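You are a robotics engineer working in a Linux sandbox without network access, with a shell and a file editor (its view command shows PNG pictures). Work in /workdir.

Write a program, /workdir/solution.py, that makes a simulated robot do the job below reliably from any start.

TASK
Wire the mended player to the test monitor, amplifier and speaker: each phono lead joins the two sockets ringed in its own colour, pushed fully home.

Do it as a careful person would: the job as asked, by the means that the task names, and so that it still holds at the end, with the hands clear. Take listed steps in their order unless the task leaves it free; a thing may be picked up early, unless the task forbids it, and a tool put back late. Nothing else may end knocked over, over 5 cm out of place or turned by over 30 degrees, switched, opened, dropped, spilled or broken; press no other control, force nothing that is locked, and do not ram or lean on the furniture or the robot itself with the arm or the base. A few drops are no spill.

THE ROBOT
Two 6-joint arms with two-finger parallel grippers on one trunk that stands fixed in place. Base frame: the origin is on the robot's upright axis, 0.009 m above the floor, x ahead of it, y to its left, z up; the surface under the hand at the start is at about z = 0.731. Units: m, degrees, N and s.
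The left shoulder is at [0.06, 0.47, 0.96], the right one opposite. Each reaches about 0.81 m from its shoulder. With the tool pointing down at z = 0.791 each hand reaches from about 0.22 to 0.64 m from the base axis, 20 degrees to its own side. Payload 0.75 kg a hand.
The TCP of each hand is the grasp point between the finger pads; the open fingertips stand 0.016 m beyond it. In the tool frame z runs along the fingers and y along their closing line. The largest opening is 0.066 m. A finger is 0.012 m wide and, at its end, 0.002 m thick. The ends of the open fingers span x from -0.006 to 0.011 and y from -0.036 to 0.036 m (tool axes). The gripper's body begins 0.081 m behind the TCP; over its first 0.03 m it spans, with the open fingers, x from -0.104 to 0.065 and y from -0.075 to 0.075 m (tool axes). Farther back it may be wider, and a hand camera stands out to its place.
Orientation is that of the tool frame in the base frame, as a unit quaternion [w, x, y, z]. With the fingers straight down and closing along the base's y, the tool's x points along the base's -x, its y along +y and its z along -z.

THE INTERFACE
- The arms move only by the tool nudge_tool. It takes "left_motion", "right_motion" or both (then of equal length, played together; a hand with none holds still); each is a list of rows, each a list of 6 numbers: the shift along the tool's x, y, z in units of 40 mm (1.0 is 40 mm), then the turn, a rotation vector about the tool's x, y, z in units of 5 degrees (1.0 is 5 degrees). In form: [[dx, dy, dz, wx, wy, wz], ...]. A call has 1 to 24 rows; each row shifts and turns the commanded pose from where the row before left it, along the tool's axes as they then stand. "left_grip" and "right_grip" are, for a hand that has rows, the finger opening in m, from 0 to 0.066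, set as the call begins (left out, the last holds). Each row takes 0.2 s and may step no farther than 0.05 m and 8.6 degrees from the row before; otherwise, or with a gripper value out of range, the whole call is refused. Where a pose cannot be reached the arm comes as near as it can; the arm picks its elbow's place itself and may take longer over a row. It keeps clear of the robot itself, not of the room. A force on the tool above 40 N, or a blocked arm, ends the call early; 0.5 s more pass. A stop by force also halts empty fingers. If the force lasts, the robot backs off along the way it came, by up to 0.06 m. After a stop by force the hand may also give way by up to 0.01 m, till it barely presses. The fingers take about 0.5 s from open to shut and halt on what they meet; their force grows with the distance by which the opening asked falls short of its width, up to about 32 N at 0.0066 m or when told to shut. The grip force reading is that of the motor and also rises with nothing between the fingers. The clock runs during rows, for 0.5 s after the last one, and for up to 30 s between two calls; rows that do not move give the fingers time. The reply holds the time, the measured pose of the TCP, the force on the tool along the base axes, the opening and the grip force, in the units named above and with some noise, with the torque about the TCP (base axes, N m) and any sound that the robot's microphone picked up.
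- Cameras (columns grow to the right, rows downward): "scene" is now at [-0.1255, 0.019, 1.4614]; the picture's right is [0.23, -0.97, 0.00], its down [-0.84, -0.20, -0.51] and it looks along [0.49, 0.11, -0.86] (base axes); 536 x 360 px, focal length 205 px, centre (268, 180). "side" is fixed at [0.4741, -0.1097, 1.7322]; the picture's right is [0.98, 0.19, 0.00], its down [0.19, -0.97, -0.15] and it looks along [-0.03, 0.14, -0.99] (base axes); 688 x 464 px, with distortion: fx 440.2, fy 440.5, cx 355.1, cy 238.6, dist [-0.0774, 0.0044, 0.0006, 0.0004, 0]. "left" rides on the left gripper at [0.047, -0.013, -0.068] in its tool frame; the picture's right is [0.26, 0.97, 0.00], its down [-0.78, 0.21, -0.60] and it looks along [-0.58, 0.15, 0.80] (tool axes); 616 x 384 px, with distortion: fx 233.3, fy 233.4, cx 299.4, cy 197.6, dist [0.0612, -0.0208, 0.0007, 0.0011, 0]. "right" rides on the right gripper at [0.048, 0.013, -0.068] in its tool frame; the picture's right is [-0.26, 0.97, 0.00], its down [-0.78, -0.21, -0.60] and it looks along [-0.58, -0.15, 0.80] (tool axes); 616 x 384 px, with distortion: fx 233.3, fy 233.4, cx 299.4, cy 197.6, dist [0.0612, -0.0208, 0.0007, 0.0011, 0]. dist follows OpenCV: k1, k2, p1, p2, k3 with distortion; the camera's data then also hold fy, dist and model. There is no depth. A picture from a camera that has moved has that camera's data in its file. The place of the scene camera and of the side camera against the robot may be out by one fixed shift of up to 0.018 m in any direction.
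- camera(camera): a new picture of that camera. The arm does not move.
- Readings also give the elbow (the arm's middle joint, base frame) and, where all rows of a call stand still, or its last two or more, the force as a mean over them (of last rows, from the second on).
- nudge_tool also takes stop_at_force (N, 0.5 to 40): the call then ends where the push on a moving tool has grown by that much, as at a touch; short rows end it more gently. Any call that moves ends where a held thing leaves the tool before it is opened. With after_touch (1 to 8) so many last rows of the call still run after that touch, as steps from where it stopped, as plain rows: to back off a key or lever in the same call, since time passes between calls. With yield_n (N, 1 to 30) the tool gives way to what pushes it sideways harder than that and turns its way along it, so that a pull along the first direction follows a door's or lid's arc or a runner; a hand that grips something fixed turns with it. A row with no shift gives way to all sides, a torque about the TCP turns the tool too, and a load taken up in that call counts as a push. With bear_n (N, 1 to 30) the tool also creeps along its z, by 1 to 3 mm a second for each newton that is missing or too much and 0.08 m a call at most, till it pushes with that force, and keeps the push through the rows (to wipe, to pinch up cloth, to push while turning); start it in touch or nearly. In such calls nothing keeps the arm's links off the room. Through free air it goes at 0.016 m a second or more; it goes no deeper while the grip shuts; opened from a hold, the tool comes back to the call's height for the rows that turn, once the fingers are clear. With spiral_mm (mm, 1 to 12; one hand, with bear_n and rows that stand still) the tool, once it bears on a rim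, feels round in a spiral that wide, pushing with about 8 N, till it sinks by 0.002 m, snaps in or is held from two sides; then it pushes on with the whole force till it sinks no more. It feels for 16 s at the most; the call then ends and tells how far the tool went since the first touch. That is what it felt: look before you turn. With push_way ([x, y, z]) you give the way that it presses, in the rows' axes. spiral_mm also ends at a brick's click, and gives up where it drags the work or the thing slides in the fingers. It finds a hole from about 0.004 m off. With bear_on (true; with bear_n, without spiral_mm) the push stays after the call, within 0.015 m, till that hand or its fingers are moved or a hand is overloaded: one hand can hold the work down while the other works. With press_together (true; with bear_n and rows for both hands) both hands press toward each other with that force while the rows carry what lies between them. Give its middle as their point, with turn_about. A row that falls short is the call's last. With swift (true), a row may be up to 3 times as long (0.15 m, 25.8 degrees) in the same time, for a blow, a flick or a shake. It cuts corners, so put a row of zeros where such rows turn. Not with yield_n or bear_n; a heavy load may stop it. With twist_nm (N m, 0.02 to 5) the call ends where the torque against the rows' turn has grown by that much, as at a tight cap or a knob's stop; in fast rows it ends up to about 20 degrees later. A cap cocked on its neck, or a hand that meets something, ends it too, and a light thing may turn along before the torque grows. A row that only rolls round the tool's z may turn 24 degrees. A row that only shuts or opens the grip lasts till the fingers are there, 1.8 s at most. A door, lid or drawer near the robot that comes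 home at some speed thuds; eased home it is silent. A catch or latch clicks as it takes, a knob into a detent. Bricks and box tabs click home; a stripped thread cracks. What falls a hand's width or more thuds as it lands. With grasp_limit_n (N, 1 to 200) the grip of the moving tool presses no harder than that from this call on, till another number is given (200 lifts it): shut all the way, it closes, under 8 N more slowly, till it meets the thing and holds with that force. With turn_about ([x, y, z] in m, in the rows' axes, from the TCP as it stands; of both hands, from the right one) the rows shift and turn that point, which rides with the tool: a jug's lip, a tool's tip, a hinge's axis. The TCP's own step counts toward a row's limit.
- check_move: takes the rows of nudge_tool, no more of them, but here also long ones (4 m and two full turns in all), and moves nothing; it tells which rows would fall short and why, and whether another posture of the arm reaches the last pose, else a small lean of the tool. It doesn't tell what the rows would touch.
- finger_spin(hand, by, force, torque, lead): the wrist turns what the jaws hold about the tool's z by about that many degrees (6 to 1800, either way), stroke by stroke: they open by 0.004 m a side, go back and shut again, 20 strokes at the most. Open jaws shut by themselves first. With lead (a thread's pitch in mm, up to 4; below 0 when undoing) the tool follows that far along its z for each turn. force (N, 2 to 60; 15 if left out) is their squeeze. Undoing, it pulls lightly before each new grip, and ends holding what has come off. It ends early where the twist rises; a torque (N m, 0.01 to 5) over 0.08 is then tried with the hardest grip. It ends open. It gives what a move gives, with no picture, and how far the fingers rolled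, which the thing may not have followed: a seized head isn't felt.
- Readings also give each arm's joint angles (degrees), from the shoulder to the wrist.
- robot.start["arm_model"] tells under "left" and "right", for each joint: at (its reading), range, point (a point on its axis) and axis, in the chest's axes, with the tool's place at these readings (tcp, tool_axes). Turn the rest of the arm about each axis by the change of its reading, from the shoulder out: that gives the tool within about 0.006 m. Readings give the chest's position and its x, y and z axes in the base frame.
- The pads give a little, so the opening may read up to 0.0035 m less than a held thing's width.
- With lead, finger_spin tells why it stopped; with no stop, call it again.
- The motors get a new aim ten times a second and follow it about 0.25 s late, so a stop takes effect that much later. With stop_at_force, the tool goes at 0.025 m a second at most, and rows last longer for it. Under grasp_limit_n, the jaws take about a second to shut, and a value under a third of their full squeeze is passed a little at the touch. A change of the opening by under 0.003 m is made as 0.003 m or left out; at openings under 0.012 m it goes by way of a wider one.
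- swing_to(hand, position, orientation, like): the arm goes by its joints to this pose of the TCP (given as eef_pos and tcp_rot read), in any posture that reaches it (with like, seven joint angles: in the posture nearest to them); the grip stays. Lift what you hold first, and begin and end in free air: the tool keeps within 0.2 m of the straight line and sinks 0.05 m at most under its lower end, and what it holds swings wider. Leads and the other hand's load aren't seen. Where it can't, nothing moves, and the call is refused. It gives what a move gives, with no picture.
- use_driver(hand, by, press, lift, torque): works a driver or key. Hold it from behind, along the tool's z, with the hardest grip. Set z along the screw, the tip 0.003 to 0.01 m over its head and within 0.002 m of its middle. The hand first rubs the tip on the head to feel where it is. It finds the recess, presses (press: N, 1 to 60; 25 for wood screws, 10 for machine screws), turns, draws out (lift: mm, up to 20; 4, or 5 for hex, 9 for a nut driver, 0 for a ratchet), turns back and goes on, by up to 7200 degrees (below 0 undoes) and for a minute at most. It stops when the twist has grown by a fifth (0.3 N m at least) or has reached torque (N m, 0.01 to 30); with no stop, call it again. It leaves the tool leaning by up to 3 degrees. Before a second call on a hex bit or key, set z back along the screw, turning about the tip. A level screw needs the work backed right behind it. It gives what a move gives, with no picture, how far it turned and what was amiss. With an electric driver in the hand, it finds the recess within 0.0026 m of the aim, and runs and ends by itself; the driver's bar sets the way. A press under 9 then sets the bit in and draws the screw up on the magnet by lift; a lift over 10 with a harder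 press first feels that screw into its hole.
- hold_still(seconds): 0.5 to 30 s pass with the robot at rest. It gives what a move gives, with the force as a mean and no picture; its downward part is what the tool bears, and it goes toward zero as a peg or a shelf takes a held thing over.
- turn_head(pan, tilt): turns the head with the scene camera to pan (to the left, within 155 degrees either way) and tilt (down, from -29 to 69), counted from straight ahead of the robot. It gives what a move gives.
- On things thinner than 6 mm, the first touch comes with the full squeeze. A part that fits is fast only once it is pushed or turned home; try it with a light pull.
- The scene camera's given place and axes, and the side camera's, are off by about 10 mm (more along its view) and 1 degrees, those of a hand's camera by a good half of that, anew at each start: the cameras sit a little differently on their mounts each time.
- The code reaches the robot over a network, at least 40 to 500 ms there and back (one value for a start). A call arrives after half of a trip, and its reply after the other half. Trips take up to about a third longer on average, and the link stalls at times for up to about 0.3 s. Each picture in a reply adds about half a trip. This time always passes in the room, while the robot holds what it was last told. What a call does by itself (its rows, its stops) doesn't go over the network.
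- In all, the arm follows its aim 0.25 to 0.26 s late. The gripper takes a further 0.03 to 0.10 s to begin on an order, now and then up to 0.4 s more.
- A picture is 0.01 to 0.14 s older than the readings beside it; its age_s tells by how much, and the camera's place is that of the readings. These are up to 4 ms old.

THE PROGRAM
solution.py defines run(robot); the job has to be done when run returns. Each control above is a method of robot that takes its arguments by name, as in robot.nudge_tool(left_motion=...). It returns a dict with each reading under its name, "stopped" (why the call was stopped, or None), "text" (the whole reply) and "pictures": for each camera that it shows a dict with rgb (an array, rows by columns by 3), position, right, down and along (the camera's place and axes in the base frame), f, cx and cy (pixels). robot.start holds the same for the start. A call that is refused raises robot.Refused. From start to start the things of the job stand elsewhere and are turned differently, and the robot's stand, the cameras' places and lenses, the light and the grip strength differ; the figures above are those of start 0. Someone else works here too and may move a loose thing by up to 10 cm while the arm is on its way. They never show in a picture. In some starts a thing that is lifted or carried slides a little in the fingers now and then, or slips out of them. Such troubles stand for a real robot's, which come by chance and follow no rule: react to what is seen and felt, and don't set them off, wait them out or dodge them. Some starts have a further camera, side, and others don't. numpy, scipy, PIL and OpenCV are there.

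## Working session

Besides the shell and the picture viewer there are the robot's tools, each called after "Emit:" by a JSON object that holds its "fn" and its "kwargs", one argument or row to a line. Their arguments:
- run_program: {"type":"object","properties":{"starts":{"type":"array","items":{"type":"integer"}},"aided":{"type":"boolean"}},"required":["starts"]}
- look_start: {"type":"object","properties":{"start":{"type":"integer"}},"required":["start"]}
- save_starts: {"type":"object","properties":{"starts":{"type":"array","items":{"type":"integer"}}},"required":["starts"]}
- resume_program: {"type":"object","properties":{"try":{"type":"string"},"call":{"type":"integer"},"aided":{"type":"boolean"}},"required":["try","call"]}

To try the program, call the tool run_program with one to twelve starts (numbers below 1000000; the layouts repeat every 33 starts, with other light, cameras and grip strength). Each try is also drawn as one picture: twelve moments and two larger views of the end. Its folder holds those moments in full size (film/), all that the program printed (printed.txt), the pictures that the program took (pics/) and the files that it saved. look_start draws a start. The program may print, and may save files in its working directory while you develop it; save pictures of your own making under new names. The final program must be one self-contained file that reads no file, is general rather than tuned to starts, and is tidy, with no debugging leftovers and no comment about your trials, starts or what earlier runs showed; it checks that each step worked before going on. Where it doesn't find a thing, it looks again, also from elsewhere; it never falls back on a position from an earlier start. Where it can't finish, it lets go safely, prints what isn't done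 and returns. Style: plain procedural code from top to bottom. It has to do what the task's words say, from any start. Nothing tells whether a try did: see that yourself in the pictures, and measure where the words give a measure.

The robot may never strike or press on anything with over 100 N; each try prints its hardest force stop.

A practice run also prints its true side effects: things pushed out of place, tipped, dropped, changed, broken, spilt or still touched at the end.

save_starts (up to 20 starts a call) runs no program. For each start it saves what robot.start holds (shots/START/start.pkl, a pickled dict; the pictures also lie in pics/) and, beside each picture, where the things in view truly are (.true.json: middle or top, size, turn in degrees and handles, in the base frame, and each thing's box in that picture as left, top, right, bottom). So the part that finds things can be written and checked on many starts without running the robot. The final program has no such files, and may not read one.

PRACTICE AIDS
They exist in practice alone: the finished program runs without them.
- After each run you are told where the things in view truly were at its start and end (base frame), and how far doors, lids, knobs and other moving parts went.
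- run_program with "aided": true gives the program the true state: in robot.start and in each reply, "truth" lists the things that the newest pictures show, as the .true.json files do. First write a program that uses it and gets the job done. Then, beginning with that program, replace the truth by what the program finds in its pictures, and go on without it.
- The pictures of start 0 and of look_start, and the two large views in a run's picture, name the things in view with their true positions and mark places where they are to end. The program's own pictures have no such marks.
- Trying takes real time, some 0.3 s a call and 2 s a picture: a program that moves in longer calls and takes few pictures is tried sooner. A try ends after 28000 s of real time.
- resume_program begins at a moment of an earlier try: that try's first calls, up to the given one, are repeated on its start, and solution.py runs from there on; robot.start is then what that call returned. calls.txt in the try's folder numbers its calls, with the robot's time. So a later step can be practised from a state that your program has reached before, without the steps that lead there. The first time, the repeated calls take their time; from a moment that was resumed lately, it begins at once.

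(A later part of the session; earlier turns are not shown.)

Emit:
{"fn": "run_program", "kwargs": {
  "starts": [1000,1003,1006,1009,1012,1015,1018,1021,1024,1027,1030,1034]
}}

```text
start 1000: the program ran to its end; ended at 1561 s after 888 calls; force stops 0; side effects: none; picture: runs/021_start1000/film.png
truly, at the start (base frame, m): yellow phono lead middle [0.367, 0.332, 0.745]; yellow phono plug middle [0.345, 0.194, 0.749], turned -1.0 degrees; yellow phono plug middle [0.389, 0.194, 0.749], turned -4.0 degrees; white phono lead middle [0.462, 0.247, 0.745]; white phono plug middle [0.423, 0.113, 0.749], turned 174.0 degrees; white phono plug middle [0.466, 0.108, 0.749], turned -11.0 degrees; red phono lead middle [0.47, -0.237, 0.745]; red phono plug middle [0.425, -0.105, 0.749], turned 8.0 degrees; red phono plug middle [0.468, -0.098, 0.749], turned -166.0 degrees; blue phono lead middle [0.349, -0.238, 0.745]; blue phono plug middle [0.329, -0.1, 0.749], turned 180.0 degrees; blue phono plug middle [0.373, -0.101, 0.749], turned 180.0 degrees; test amplifier middle [0.632, -0.188, 0.786], turned -91.0 degrees; test speaker middle [0.613, -0.383, 0.844], turned -92.0 degrees
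truly, at the end (base frame, m): yellow phono lead middle [0.448, 0.263, 0.76]; yellow phono plug middle [0.509, 0.263, 0.779], turned 94.0 degrees; yellow phono plug middle [0.532, 0.144, 0.779], turned 85.0 degrees; white phono lead middle [0.421, -0.015, 0.764]; white phono plug middle [0.529, -0.118, 0.779], turned -91.0 degrees; white phono plug middle [0.532, 0.053, 0.779], turned 92.0 degrees; red phono lead middle [0.401, -0.094, 0.756]; red phono plug middle [0.531, -0.007, 0.778], turned -94.0 degrees; red phono plug middle [0.528, -0.178, 0.779], turned 94.0 degrees; blue phono lead middle [0.4, -0.329, 0.759]; blue phono plug middle [0.513, -0.368, 0.779], turned 80.0 degrees; blue phono plug middle [0.528, -0.259, 0.778], turned 98.0 degrees; test monitor middle [0.608, 0.306, 0.839], turned -86.0 degrees; test speaker middle [0.616, -0.383, 0.844], turned -93.0 degrees

start 1003: the program ran to its end; ended at 3086 s after 1527 calls; force stops 1, the hardest at 47 N; side effects: tv speaker tipped; picture: runs/021_start1003/film.png
truly, at the start (base frame, m): yellow phono lead middle [0.332, 0.154, 0.745]; yellow phono plug middle [0.322, 0.015, 0.748], turned 4.0 degrees; yellow phono plug middle [0.366, 0.019, 0.748], turned 1.0 degrees; white phono lead middle [0.438, 0.24, 0.745]; white phono plug middle [0.44, 0.101, 0.748], turned -169.0 degrees; white phono plug middle [0.483, 0.108, 0.748], turned 6.0 degrees; red phono lead middle [0.504, -0.282, 0.745]; red phono plug middle [0.43, -0.166, 0.748], turned 27.0 degrees; red phono plug middle [0.471, -0.146, 0.748], turned 23.0 degrees; blue phono lead middle [0.431, -0.293, 0.746]; blue phono plug middle [0.326, -0.199, 0.748], turned -141.0 degrees; blue phono plug middle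 [0.362, -0.174, 0.748], turned -143.0 degrees; test amplifier middle [0.623, -0.192, 0.786], turned -86.0 degrees; test monitor middle [0.583, 0.291, 0.839], turned -86.0 degrees; mended player middle [0.604, 0.062, 0.777], turned -86.0 degrees; test speaker middle [0.636, -0.382, 0.844], turned -86.0 degrees
truly, at the end (base frame, m): yellow phono lead middle [0.391, 0.128, 0.781]; yellow phono plug middle [0.496, 0.13, 0.778], turned -87.0 degrees; yellow phono plug middle [0.485, 0.248, 0.778], turned -81.0 degrees; white phono lead middle [0.402, 0.0, 0.772]; white phono plug middle [0.502, 0.04, 0.778], turned 60.0 degrees; white phono plug middle [0.515, -0.13, 0.779], turned 102.0 degrees; red phono lead middle [0.47, -0.153, 0.764]; red phono plug middle [0.519, -0.19, 0.778], turned 94.0 degrees; red phono plug middle [0.507, -0.02, 0.778], turned 95.0 degrees; blue phono lead middle [0.426, -0.222, 0.769]; blue phono plug middle [0.441, -0.296, 0.75], turned 107.0 degrees; blue phono plug middle [0.525, -0.269, 0.778], turned 94.0 degrees; test monitor middle [0.583, 0.291, 0.839], turned -86.0 degrees; blue cloth middle [0.495, 0.675, 0.763], its own corners [[0.628, 0.636, 0.743], [0.577, 0.708, 0.743], [0.426, 0.733, 0.743], [0.37, 0.585, 0.764]], 28% lying open; test speaker middle [0.651, -0.549, 0.807], turned 27.0 degrees; test amplifier middle [0.625, -0.192, 0.786], turned -86.0 degrees
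Not done: no plug is home in the speaker's blue socket.

start 1006: the program ran to its end; ended at 1242 s after 745 calls; force stops 0; side effects: none; picture: runs/021_start1006/film.png
truly, at the start (base frame, m): yellow phono lead middle [0.309, 0.202, 0.737]; yellow phono plug middle [0.287, 0.065, 0.741], turned -1.0 degrees; yellow phono plug middle [0.331, 0.065, 0.741], turned -4.0 degrees; white phono lead middle [0.483, 0.271, 0.737]; white phono plug middle [0.446, 0.136, 0.741], turned 174.0 degrees; white phono plug middle [0.49, 0.131, 0.741], turned 174.0 degrees; red phono lead middle [0.47, -0.173, 0.737]; red phono plug middle [0.412, -0.047, 0.741], turned 14.0 degrees; red phono plug middle [0.454, -0.035, 0.741], turned -161.0 degrees; blue phono lead middle [0.364, -0.164, 0.737]; blue phono plug middle [0.281, -0.052, 0.741], turned -152.0 degrees; blue phono plug middle [0.321, -0.032, 0.741], turned -152.0 degrees; test monitor middle [0.591, 0.337, 0.832], turned -86.0 degrees; mended player middle [0.611, 0.108, 0.769], turned -86.0 degrees; test amplifier middle [0.63, -0.147, 0.778], turned -86.0 degrees; test speaker middle [0.642, -0.336, 0.836], turned -86.0 degrees
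truly, at the end (base frame, m): yellow phono lead middle [0.382, 0.255, 0.751]; yellow phono plug middle [0.493, 0.293, 0.771], turned 103.0 degrees; yellow phono plug middle [0.503, 0.176, 0.771], turned 87.0 degrees; white phono lead middle [0.401, 0.012, 0.752]; white phono plug middle [0.521, -0.086, 0.771], turned 95.0 degrees; white phono plug middle [0.509, 0.086, 0.771], turned 92.0 degrees; red phono lead middle [0.42, -0.091, 0.749]; red phono plug middle [0.525, -0.145, 0.771], turned -99.0 degrees; red phono plug middle [0.514, 0.026, 0.77], turned -91.0 degrees; blue phono lead middle [0.427, -0.285, 0.75]; blue phono plug middle [0.538, -0.333, 0.771], turned 104.0 degrees; blue phono plug middle [0.532, -0.225, 0.77], turned -122.0 degrees; test monitor middle [0.591, 0.336, 0.831], turned -85.0 degrees; test speaker middle [0.643, -0.336, 0.836], turned -86.0 degrees

start 1009: the program ran to its end; ended at 1176 s after 756 calls; force stops 0; side effects: none; picture: runs/021_start1009/film.png
truly, at the start (base frame, m): yellow phono lead middle [0.31, 0.235, 0.749]; yellow phono plug middle [0.335, 0.098, 0.752], turned 19.0 degrees; yellow phono plug middle [0.376, 0.113, 0.752], turned 16.0 degrees; white phono lead middle [0.469, 0.235, 0.749]; white phono plug middle [0.448, 0.097, 0.752], turned -178.0 degrees; white phono plug middle [0.492, 0.098, 0.752], turned -3.0 degrees; red phono lead middle [0.493, -0.22, 0.749]; red phono plug middle [0.447, -0.089, 0.752], turned 8.0 degrees; red phono plug middle [0.491, -0.081, 0.752], turned -167.0 degrees; blue phono lead middle [0.396, -0.151, 0.749]; blue phono plug middle [0.374, -0.024, 0.752], turned -162.0 degrees; blue phono plug middle [0.416, -0.01, 0.752], turned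 -162.0 degrees; test amplifier middle [0.636, -0.14, 0.79], turned -85.0 degrees; mended player middle [0.615, 0.114, 0.781], turned -85.0 degrees; test monitor middle [0.592, 0.343, 0.843], turned -85.0 degrees; test speaker middle [0.634, -0.347, 0.848], turned -92.0 degrees
truly, at the end (base frame, m): yellow phono lead middle [0.386, 0.262, 0.762]; yellow phono plug middle [0.494, 0.299, 0.782], turned 93.0 degrees; yellow phono plug middle [0.506, 0.18, 0.782], turned -52.0 degrees; white phono lead middle [0.4, -0.002, 0.764]; white phono plug middle [0.513, 0.09, 0.782], turned 87.0 degrees; white phono plug middle [0.526, -0.08, 0.783], turned 100.0 degrees; red phono lead middle [0.41, -0.071, 0.761]; red phono plug middle [0.531, -0.14, 0.782], turned 101.0 degrees; red phono plug middle [0.518, 0.03, 0.782], turned -88.0 degrees; blue phono lead middle [0.416, -0.289, 0.759]; blue phono plug middle [0.531, -0.332, 0.782], turned 93.0 degrees; blue phono plug middle [0.538, -0.22, 0.782], turned 140.0 degrees; test monitor middle [0.592, 0.343, 0.843], turned -85.0 degrees; test speaker middle [0.635, -0.347, 0.848], turned -93.0 degrees; blue cloth middle [0.499, 0.725, 0.767], its own corners [[0.632, 0.688, 0.747], [0.581, 0.759, 0.747], [0.43, 0.783, 0.747], [0.375, 0.634, 0.768]], 28% lying open

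start 1012: the program ran to its end; ended at 1293 s after 799 calls; force stops 0; side effects: none; picture: runs/021_start1012/film.png
truly, at the start (base frame, m): yellow phono lead middle [0.322, 0.161, 0.744]; yellow phono plug middle [0.387, 0.038, 0.747], turned 36.0 degrees; yellow phono plug middle [0.422, 0.064, 0.747], turned 33.0 degrees; white phono lead middle [0.428, 0.292, 0.744]; white phono plug middle [0.441, 0.153, 0.747], turned -164.0 degrees; white phono plug middle [0.483, 0.164, 0.747], turned 11.0 degrees; red phono lead middle [0.479, -0.125, 0.744]; red phono plug middle [0.493, 0.013, 0.747], turned -15.0 degrees; red phono plug middle [0.535, 0.002, 0.747], turned -15.0 degrees; blue phono lead middle [0.406, -0.137, 0.745]; blue phono plug middle [0.306, -0.052, 0.747], turned 31.0 degrees; blue phono plug middle [0.331, -0.011, 0.747], turned 39.0 degrees; test amplifier middle [0.691, -0.124, 0.785], turned -85.0 degrees; test monitor middle [0.633, 0.365, 0.838], turned -81.0 degrees; mended player middle [0.671, 0.13, 0.776], turned -85.0 degrees; test speaker middle [0.697, -0.317, 0.843], turned -85.0 degrees
truly, at the end (base frame, m): yellow phono lead middle [0.436, 0.196, 0.758]; yellow phono plug middle [0.562, 0.197, 0.777], turned -83.0 degrees; yellow phono plug middle [0.545, 0.308, 0.777], turned -40.0 degrees; white phono lead middle [0.452, 0.049, 0.759]; white phono plug middle [0.582, -0.063, 0.777], turned 94.0 degrees; white phono plug middle [0.57, 0.108, 0.777], turned 85.0 degrees; red phono lead middle [0.491, -0.088, 0.769]; red phono plug middle [0.586, -0.122, 0.777], turned -87.0 degrees; red phono plug middle [0.574, 0.048, 0.777], turned 102.0 degrees; blue phono lead middle [0.491, -0.224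, 0.769]; blue phono plug middle [0.593, -0.316, 0.777], turned 92.0 degrees; blue phono plug middle [0.592, -0.202, 0.777], turned -86.0 degrees; test monitor middle [0.637, 0.363, 0.838], turned -78.0 degrees; test speaker middle [0.698, -0.317, 0.843], turned -85.0 degrees

start 1015: the program ran to its end; ended at 1613 s after 802 calls; force stops 0; side effects: none; picture: runs/021_start1015/film.png
truly, at the start (base frame, m): yellow phono lead middle [0.363, 0.311, 0.733]; yellow phono plug middle [0.314, 0.181, 0.737], turned -13.0 degrees; yellow phono plug middle [0.357, 0.172, 0.737], turned -8.0 degrees; white phono lead middle [0.398, 0.224, 0.733]; white phono plug middle [0.363, 0.09, 0.737], turned -5.0 degrees; white phono plug middle [0.406, 0.084, 0.737], turned -6.0 degrees; red phono lead middle [0.48, -0.307, 0.733]; red phono plug middle [0.456, -0.17, 0.737], turned -1.0 degrees; red phono plug middle [0.5, -0.169, 0.737], turned -175.0 degrees; blue phono lead middle [0.298, -0.181, 0.733]; blue phono plug middle [0.238, -0.056, 0.737], turned -163.0 degrees; blue phono plug middle [0.28, -0.043, 0.737], turned -163.0 degrees; test monitor middle [0.562, 0.339, 0.827], turned -85.0 degrees; test amplifier middle [0.624, -0.151, 0.774], turned -86.0 degrees; test speaker middle [0.634, -0.341, 0.832], turned -86.0 degrees; mended player middle [0.608, 0.103, 0.765], turned -86.0 degrees
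truly, at the end (base frame, m): yellow phono lead middle [0.361, 0.215, 0.745]; yellow phono plug middle [0.465, 0.295, 0.766], turned -73.0 degrees; yellow phono plug middle [0.501, 0.172, 0.766], turned -44.0 degrees; white phono lead middle [0.395, -0.006, 0.748]; white phono plug middle [0.506, 0.081, 0.766], turned 89.0 degrees; white phono plug middle [0.517, -0.088, 0.767], turned 97.0 degrees; red phono lead middle [0.385, -0.069, 0.745]; red phono plug middle [0.51, 0.022, 0.766], turned -91.0 degrees; red phono plug middle [0.52, -0.147, 0.766], turned -97.0 degrees; blue phono lead middle [0.4, -0.301, 0.744]; blue phono plug middle [0.526, -0.227, 0.766], turned 98.0 degrees; blue phono plug middle [0.531, -0.337, 0.767], turned 89.0 degrees; test monitor middle [0.563, 0.339, 0.827], turned -85.0 degrees; test speaker middle [0.635, -0.341, 0.832], turned -86.0 degrees

start 1018: the program ran to its end; ended at 1573 s after 912 calls; force stops 0; side effects: none; picture: runs/021_start1018/film.png
truly, at the start (base frame, m): yellow phono lead middle [0.333, 0.053, 0.74]; yellow phono plug middle [0.277, -0.077, 0.742], turned -13.0 degrees; yellow phono plug middle [0.321, -0.083, 0.743], turned -11.0 degrees; white phono lead middle [0.355, 0.195, 0.739]; white phono plug middle [0.361, 0.048, 0.743], turned -175.0 degrees; white phono plug middle [0.426, 0.081, 0.743], turned 23.0 degrees; red phono lead middle [0.395, -0.272, 0.739]; red phono plug middle [0.406, -0.134, 0.743], turned -16.0 degrees; red phono plug middle [0.449, -0.144, 0.743], turned 170.0 degrees; blue phono lead middle [0.322, -0.297, 0.739]; blue phono plug middle [0.298, -0.159, 0.743], turned -178.0 degrees; blue phono plug middle [0.342, -0.159, 0.743],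 turned -178.0 degrees; test amplifier middle [0.566, -0.313, 0.78], turned -96.0 degrees; mended player middle [0.594, -0.059, 0.771], turned -96.0 degrees; test speaker middle [0.544, -0.502, 0.838], turned -96.0 degrees; test monitor middle [0.611, 0.186, 0.833], turned -91.0 degrees
truly, at the end (base frame, m): yellow phono lead middle [0.435, 0.03, 0.788]; yellow phono plug middle [0.509, 0.152, 0.772], turned 84.0 degrees; yellow phono plug middle [0.5, 0.027, 0.772], turned 75.0 degrees; white phono lead middle [0.419, -0.082, 0.774]; white phono plug middle [0.49, -0.064, 0.773], turned -93.0 degrees; white phono plug middle [0.472, -0.232, 0.772], turned 82.0 degrees; red phono lead middle [0.349, -0.201, 0.764]; red phono plug middle [0.484, -0.123, 0.772], turned 83.0 degrees; red phono plug middle [0.465, -0.292, 0.772], turned 87.0 degrees; blue phono lead middle [0.356, -0.428, 0.768]; blue phono plug middle [0.456, -0.371, 0.772], turned -96.0 degrees; blue phono plug middle [0.444, -0.479, 0.773], turned -57.0 degrees; test speaker middle [0.546, -0.501, 0.838], turned -97.0 degrees; test amplifier middle [0.568, -0.313, 0.78], turned -96.0 degrees; blue cloth middle [0.598, 0.563, 0.757], its own corners [[0.722, 0.501, 0.737], [0.685, 0.58, 0.737], [0.541, 0.633, 0.737], [0.459, 0.497, 0.758]], 28% lying open; test monitor middle [0.611, 0.186, 0.833], turned -91.0 degrees

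start 1021: the program ran to its end; ended at 3351 s after 1632 calls; force stops 1, the hardest at 43 N; side effects: none; picture: runs/021_start1021/film.png
truly, at the start (base frame, m): yellow phono lead middle [0.368, 0.216, 0.74]; yellow phono plug middle [0.305, 0.092, 0.743], turned -19.0 degrees; yellow phono plug middle [0.347, 0.079, 0.743], turned -22.0 degrees; white phono lead middle [0.46, 0.222, 0.74]; white phono plug middle [0.441, 0.084, 0.743], turned -178.0 degrees; white phono plug middle [0.485, 0.085, 0.743], turned -3.0 degrees; red phono lead middle [0.552, -0.13, 0.74]; red phono plug middle [0.469, -0.018, 0.743], turned 27.0 degrees; red phono plug middle [0.508, 0.002, 0.743], turned 27.0 degrees; blue phono lead middle [0.48, -0.25, 0.74]; blue phono plug middle [0.378, -0.156, 0.743], turned -141.0 degrees; blue phono plug middle [0.412, -0.129, 0.743], turned -141.0 degrees; test monitor middle [0.607, 0.352, 0.834], turned -82.0 degrees
truly, at the end (base frame, m): yellow phono lead middle [0.419, 0.273, 0.754]; yellow phono plug middle [0.512, 0.303, 0.773], turned 145.0 degrees; yellow phono plug middle [0.53, 0.18, 0.773], turned -8.0 degrees; white phono lead middle [0.425, 0.003, 0.754]; white phono plug middle [0.536, 0.089, 0.773], turned 89.0 degrees; white phono plug middle [0.549, -0.08, 0.773], turned 92.0 degrees; red phono lead middle [0.39, -0.031, 0.757]; red phono plug middle [0.381, 0.07, 0.753], turned -99.0 degrees; red phono plug middle [0.554, -0.14, 0.773], turned 95.0 degrees; blue phono lead middle [0.493, -0.311, 0.76]; blue phono plug middle [0.556, -0.333, 0.773], turned 91.0 degrees; blue phono plug middle [0.56, -0.22, 0.773], turned 95.0 degrees; test monitor middle [0.607, 0.352, 0.834],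 turned -82.0 degrees; test speaker middle [0.66, -0.338, 0.839], turned -87.0 degrees
Not done: no plug is home in the player's red socket.

start 1024: the program ran to its end; ended at 1288 s after 721 calls; force stops 0; side effects: none; picture: runs/021_start1024/film.png
truly, at the start (base frame, m): yellow phono lead middle [0.317, 0.156, 0.747]; yellow phono plug middle [0.312, 0.016, 0.749], turned -169.0 degrees; yellow phono plug middle [0.355, 0.024, 0.749], turned 9.0 degrees; white phono lead middle [0.306, 0.209, 0.746]; white phono plug middle [0.386, 0.094, 0.749], turned -172.0 degrees; white phono plug middle [0.416, 0.125, 0.749], turned -141.0 degrees; red phono lead middle [0.408, -0.179, 0.746]; red phono plug middle [0.343, -0.052, 0.749], turned -3.0 degrees; red phono plug middle [0.387, -0.054, 0.749], turned -179.0 degrees; blue phono lead middle [0.326, -0.271, 0.746]; blue phono plug middle [0.3, -0.134, 0.749], turned -178.0 degrees; blue phono plug middle [0.344, -0.133, 0.749], turned -178.0 degrees; test amplifier middle [0.63, -0.158, 0.786], turned -83.0 degrees; mended player middle [0.6, 0.095, 0.777], turned -83.0 degrees; test monitor middle [0.569, 0.323, 0.839], turned -83.0 degrees; test speaker middle [0.615, -0.364, 0.844], turned -91.0 degrees
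truly, at the end (base frame, m): yellow phono lead middle [0.414, 0.142, 0.785]; yellow phono plug middle [0.489, 0.158, 0.778], turned -75.0 degrees; yellow phono plug middle [0.472, 0.275, 0.779], turned 100.0 degrees; white phono lead middle [0.424, 0.04, 0.781]; white phono plug middle [0.5, 0.069, 0.778], turned 67.0 degrees; white phono plug middle [0.518, -0.1, 0.779], turned 97.0 degrees; red phono lead middle [0.46, -0.133, 0.762]; red phono plug middle [0.525, -0.159, 0.779], turned -101.0 degrees; red phono plug middle [0.507, 0.008, 0.779], turned -92.0 degrees; blue phono lead middle [0.409, -0.325, 0.759]; blue phono plug middle [0.516, -0.349, 0.779], turned 51.0 degrees; blue phono plug middle [0.535, -0.24, 0.779], turned 111.0 degrees; test monitor middle [0.569, 0.323, 0.839], turned -83.0 degrees; test speaker middle [0.619, -0.363, 0.844], turned -92.0 degrees; blue cloth middle [0.464, 0.703, 0.764], its own corners [[0.599, 0.67, 0.744], [0.545, 0.739, 0.744], [0.393, 0.758, 0.744], [0.343, 0.607, 0.765]], 28% lying open

start 1027: the program ran to its end; ended at 1904 s after 1006 calls; force stops 0; side effects: none; picture: runs/021_start1027/film.png
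truly, at the start (base frame, m): yellow phono lead middle [0.341, 0.305, 0.734]; yellow phono plug middle [0.316, 0.168, 0.738], turned -2.0 degrees; yellow phono plug middle [0.36, 0.167, 0.738], turned -5.0 degrees; white phono lead middle [0.525, 0.222, 0.734]; white phono plug middle [0.429, 0.121, 0.738], turned 146.0 degrees; white phono plug middle [0.465, 0.096, 0.738], turned -35.0 degrees; red phono lead middle [0.466, -0.148, 0.734]; red phono plug middle [0.418, -0.018, 0.738], turned 11.0 degrees; red phono plug middle [0.461, -0.009, 0.738], turned 10.0 degrees; blue phono lead middle [0.346, -0.285, 0.734]; blue phono plug middle [0.277, -0.164, 0.738], turned -158.0 degrees; blue phono plug middle [0.318, -0.148, 0.738], turned -158.0 degrees; test monitor middle [0.604, 0.293, 0.829], turned -92.0 degrees; mended player middle [0.6, 0.063, 0.767], turned -92.0 degrees; test amplifier middle [0.591, -0.192, 0.776], turned -92.0 degrees
truly, at the end (base frame, m): yellow phono lead middle [0.417, 0.256, 0.747]; yellow phono plug middle [0.495, 0.245, 0.768], turned 90.0 degrees; yellow phono plug middle [0.497, 0.141, 0.767], turned -86.0 degrees; white phono lead middle [0.429, -0.015, 0.76]; white phono plug middle [0.49, -0.118, 0.768], turned -98.0 degrees; white phono plug middle [0.495, 0.051, 0.768], turned 87.0 degrees; red phono lead middle [0.405, -0.083, 0.753]; red phono plug middle [0.493, -0.009, 0.768], turned -92.0 degrees; red phono plug middle [0.488, -0.178, 0.768], turned -92.0 degrees; blue phono lead middle [0.371, -0.351, 0.748]; blue phono plug middle [0.465, -0.375, 0.768], turned 86.0 degrees; blue phono plug middle [0.485, -0.258, 0.767], turned 98.0 degrees; test speaker middle [0.568, -0.386, 0.833], turned -91.0 degrees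; test monitor middle [0.595, 0.282, 0.828], turned -88.0 degrees; test amplifier middle [0.593, -0.191, 0.775], turned -92.0 degrees

start 1030: the program ran to its end; ended at 2326 s after 1309 calls; force stops 0; side effects: none; picture: runs/021_start1030/film.png
truly, at the start (base frame, m): yellow phono lead middle [0.391, 0.311, 0.748]; yellow phono plug middle [0.283, 0.223, 0.751], turned -42.0 degrees; yellow phono plug middle [0.316, 0.194, 0.751], turned -46.0 degrees; white phono lead middle [0.496, 0.213, 0.748]; white phono plug middle [0.391, 0.121, 0.751], turned 142.0 degrees; white phono plug middle [0.424, 0.093, 0.751], turned 147.0 degrees; red phono lead middle [0.311, -0.213, 0.749]; red phono plug middle [0.314, -0.075, 0.751], turned 171.0 degrees; red phono plug middle [0.358, -0.081, 0.751], turned 170.0 degrees; blue phono lead middle [0.285, -0.325, 0.748]; blue phono plug middle [0.28, -0.186, 0.751], turned 173.0 degrees; blue phono plug middle [0.324, -0.191, 0.751], turned 176.0 degrees; mended player middle [0.56, 0.035, 0.78], turned -94.0 degrees; test amplifier middle [0.541, -0.219, 0.789], turned -94.0 degrees; test speaker middle [0.516, -0.415, 0.847], turned -97.0 degrees; test monitor middle [0.574, 0.265, 0.842], turned -94.0 degrees
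truly, at the end (base frame, m): yellow phono lead middle [0.417, 0.185, 0.76]; yellow phono plug middle [0.463, 0.235, 0.781], turned 86.0 degrees; yellow phono plug middle [0.463, 0.117, 0.781], turned 86.0 degrees; white phono lead middle [0.415, -0.039, 0.772]; white phono plug middle [0.442, -0.142, 0.78], turned 86.0 degrees; white phono plug middle [0.456, 0.028, 0.781], turned 80.0 degrees; red phono lead middle [0.374, -0.185, 0.765]; red phono plug middle [0.439, -0.202, 0.781], turned 91.0 degrees; red phono plug middle [0.452, -0.033, 0.781], turned -100.0 degrees; blue phono lead middle [0.329, -0.3, 0.762]; blue phono plug middle [0.433, -0.282, 0.781], turned -150.0 degrees; blue phono plug middle [0.414, -0.393, 0.781], turned 89.0 degrees; test speaker middle [0.516, -0.415, 0.847], turned -97.0 degrees; test monitor middle [0.566, 0.263, 0.842], turned -94.0 degrees; test amplifier middle [0.543, -0.22, 0.789], turned -94.0 degrees; blue cloth middle [0.542, 0.657, 0.766], its own corners [[0.668, 0.599, 0.746], [0.629, 0.677, 0.746], [0.483, 0.725, 0.746], [0.406, 0.587, 0.767]], 28% lying open

start 1034: the program ran to its end; ended at 3546 s after 1443 calls; force stops 0; side effects: none; picture: runs/021_start1034/film.png
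truly, at the start (base frame, m): yellow phono lead middle [0.495, 0.077, 0.735]; yellow phono plug middle [0.431, -0.046, 0.738], turned -20.0 degrees; yellow phono plug middle [0.473, -0.06, 0.738], turned -20.0 degrees; white phono lead middle [0.412, 0.253, 0.735]; white phono plug middle [0.4, 0.114, 0.738], turned -175.0 degrees; white phono plug middle [0.443, 0.117, 0.738], turned 0.0 degrees; red phono lead middle [0.396, -0.292, 0.735]; red phono plug middle [0.42, -0.156, 0.738], turned -22.0 degrees; red phono plug middle [0.462, -0.17, 0.738], turned 167.0 degrees; blue phono lead middle [0.436, -0.214, 0.739]; blue phono plug middle [0.337, -0.119, 0.738], turned -143.0 degrees; blue phono plug middle [0.373, -0.094, 0.738], turned -145.0 degrees; test monitor middle [0.572, 0.281, 0.829], turned -85.0 degrees; mended player middle [0.595, 0.052, 0.767], turned -85.0 degrees; test amplifier middle [0.615, -0.202, 0.776], turned -85.0 degrees; test speaker middle [0.629, -0.392, 0.834], turned -85.0 degrees
truly, at the end (base frame, m): yellow phono lead middle [0.469, 0.144, 0.763]; yellow phono plug middle [0.486, 0.121, 0.78], turned 94.0 degrees; yellow phono plug middle [0.524, 0.082, 0.738], turned 70.0 degrees; white phono lead middle [0.377, -0.061, 0.76]; white phono plug middle [0.494, 0.03, 0.779], turned 95.0 degrees; white phono plug middle [0.505, -0.142, 0.768], turned 90.0 degrees; red phono lead middle [0.376, -0.129, 0.752]; red phono plug middle [0.499, -0.03, 0.779], turned 78.0 degrees; red phono plug middle [0.511, -0.202, 0.768], turned 99.0 degrees; blue phono lead middle [0.453, -0.355, 0.753]; blue phono plug middle [0.526, -0.389, 0.768], turned 86.0 degrees; blue phono plug middle [0.518, -0.282, 0.768], turned 96.0 degrees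; test monitor middle [0.572, 0.281, 0.829], turned -85.0 degrees; test speaker middle [0.63, -0.391, 0.834], turned -86.0 degrees; blue cloth middle [0.481, 0.664, 0.753], its own corners [[0.614, 0.626, 0.733], [0.563, 0.697, 0.733], [0.412, 0.721, 0.733], [0.357, 0.573, 0.754]], 28% lying open; test amplifier middle [0.616, -0.203, 0.776], turned -85.0 degrees
Not done: no plug is home in the monitor's yellow socket.
```

```bash
cd /workdir && ls runs/021_start1003 | head; ls runs/021_start1003/pics | wc -l; ls runs/021_start1003/pics | head -5; cat runs/021_start1003/printed.txt; head -c 1500 runs/021_start1003/calls.txt; echo; grep -n -i -E "stop|block" runs/021_start1003/calls.txt | cut -c1-250 | grep -v stop_at_force | head -20
```

```text
calls.txt
film
film.png
pics
printed.txt
solution.py
718
000_left.json
000_left.png
000_right.json
000_right.png
000_scene.json
Not done: no plug is home in the speaker's blue socket.
1 4.2 s nudge_tool
2 4.5 s camera
3 10.1 s nudge_tool
4 11.2 s nudge_tool
5 11.4 s camera
6 15.0 s nudge_tool
7 15.2 s camera
8 19.3 s nudge_tool
9 19.5 s camera
10 25.2 s nudge_tool
11 26.3 s nudge_tool
12 26.5 s camera
13 30.1 s nudge_tool
14 30.3 s camera
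15 35.7 s nudge_tool
16 35.9 s camera
17 39.5 s nudge_tool
18 39.7 s camera
19 45.0 s nudge_tool
20 45.2 s camera
21 49.2 s nudge_tool
22 49.4 s camera
23 52.8 s nudge_tool
24 53.0 s camera
25 57.9 s nudge_tool
26 63.4 s nudge_tool
27 63.6 s camera
28 68.8 s nudge_tool
29 69.0 s camera
30 74.7 s nudge_tool
31 77.0 s nudge_tool
32 77.2 s camera
33 81.2 s nudge_tool
34 81.4 s camera
35 84.9 s nudge_tool
36 85.1 s camera
37 89.3 s nudge_tool
38 89.5 s camera
39 92.9 s nudge_tool
40 93.1 s camera
41 100.2 s nudge_tool
42 105.3 s nudge_tool
43 105.5 s camera
44 108.9 s nudge_tool
45 109.1 s camera
46 117.9 s nudge_tool
47 123.5 s nudge_tool
48 124.6 s nudge_tool
49 124.8 s camera
50 126.3 s nudge_tool
51 128.4 s nudge_tool
52 129.5 s nudge_tool
53 129.7 s camera
54 131.5 s nudge_tool
55 133.2 s nudge_tool
56 134.6 s nudge_tool
57 135.9 s nudge_tool
58 136.1 s camera
59 137.7 s nudge_tool
60 139.6 s nudge_tool
61 139.8 s camera
62 144.7 s nudge_tool
63 146.6 s nudge_tool
64 148.5 s nudge_tool
65 150.4 s nudge_tool
66 152.3 s nudge_tool
67 154.2 s nudge_tool
68 156.2 s nudge_tool
69 158.1 s nudge_tool
70 161.0 s nudge_tool
71 163.0 s nudge_tool
72 164.2 s nudge_tool
73 165.3 s nudge_tool
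74 166.4 s nudge_tool
75 167.5 s nudge_to
```

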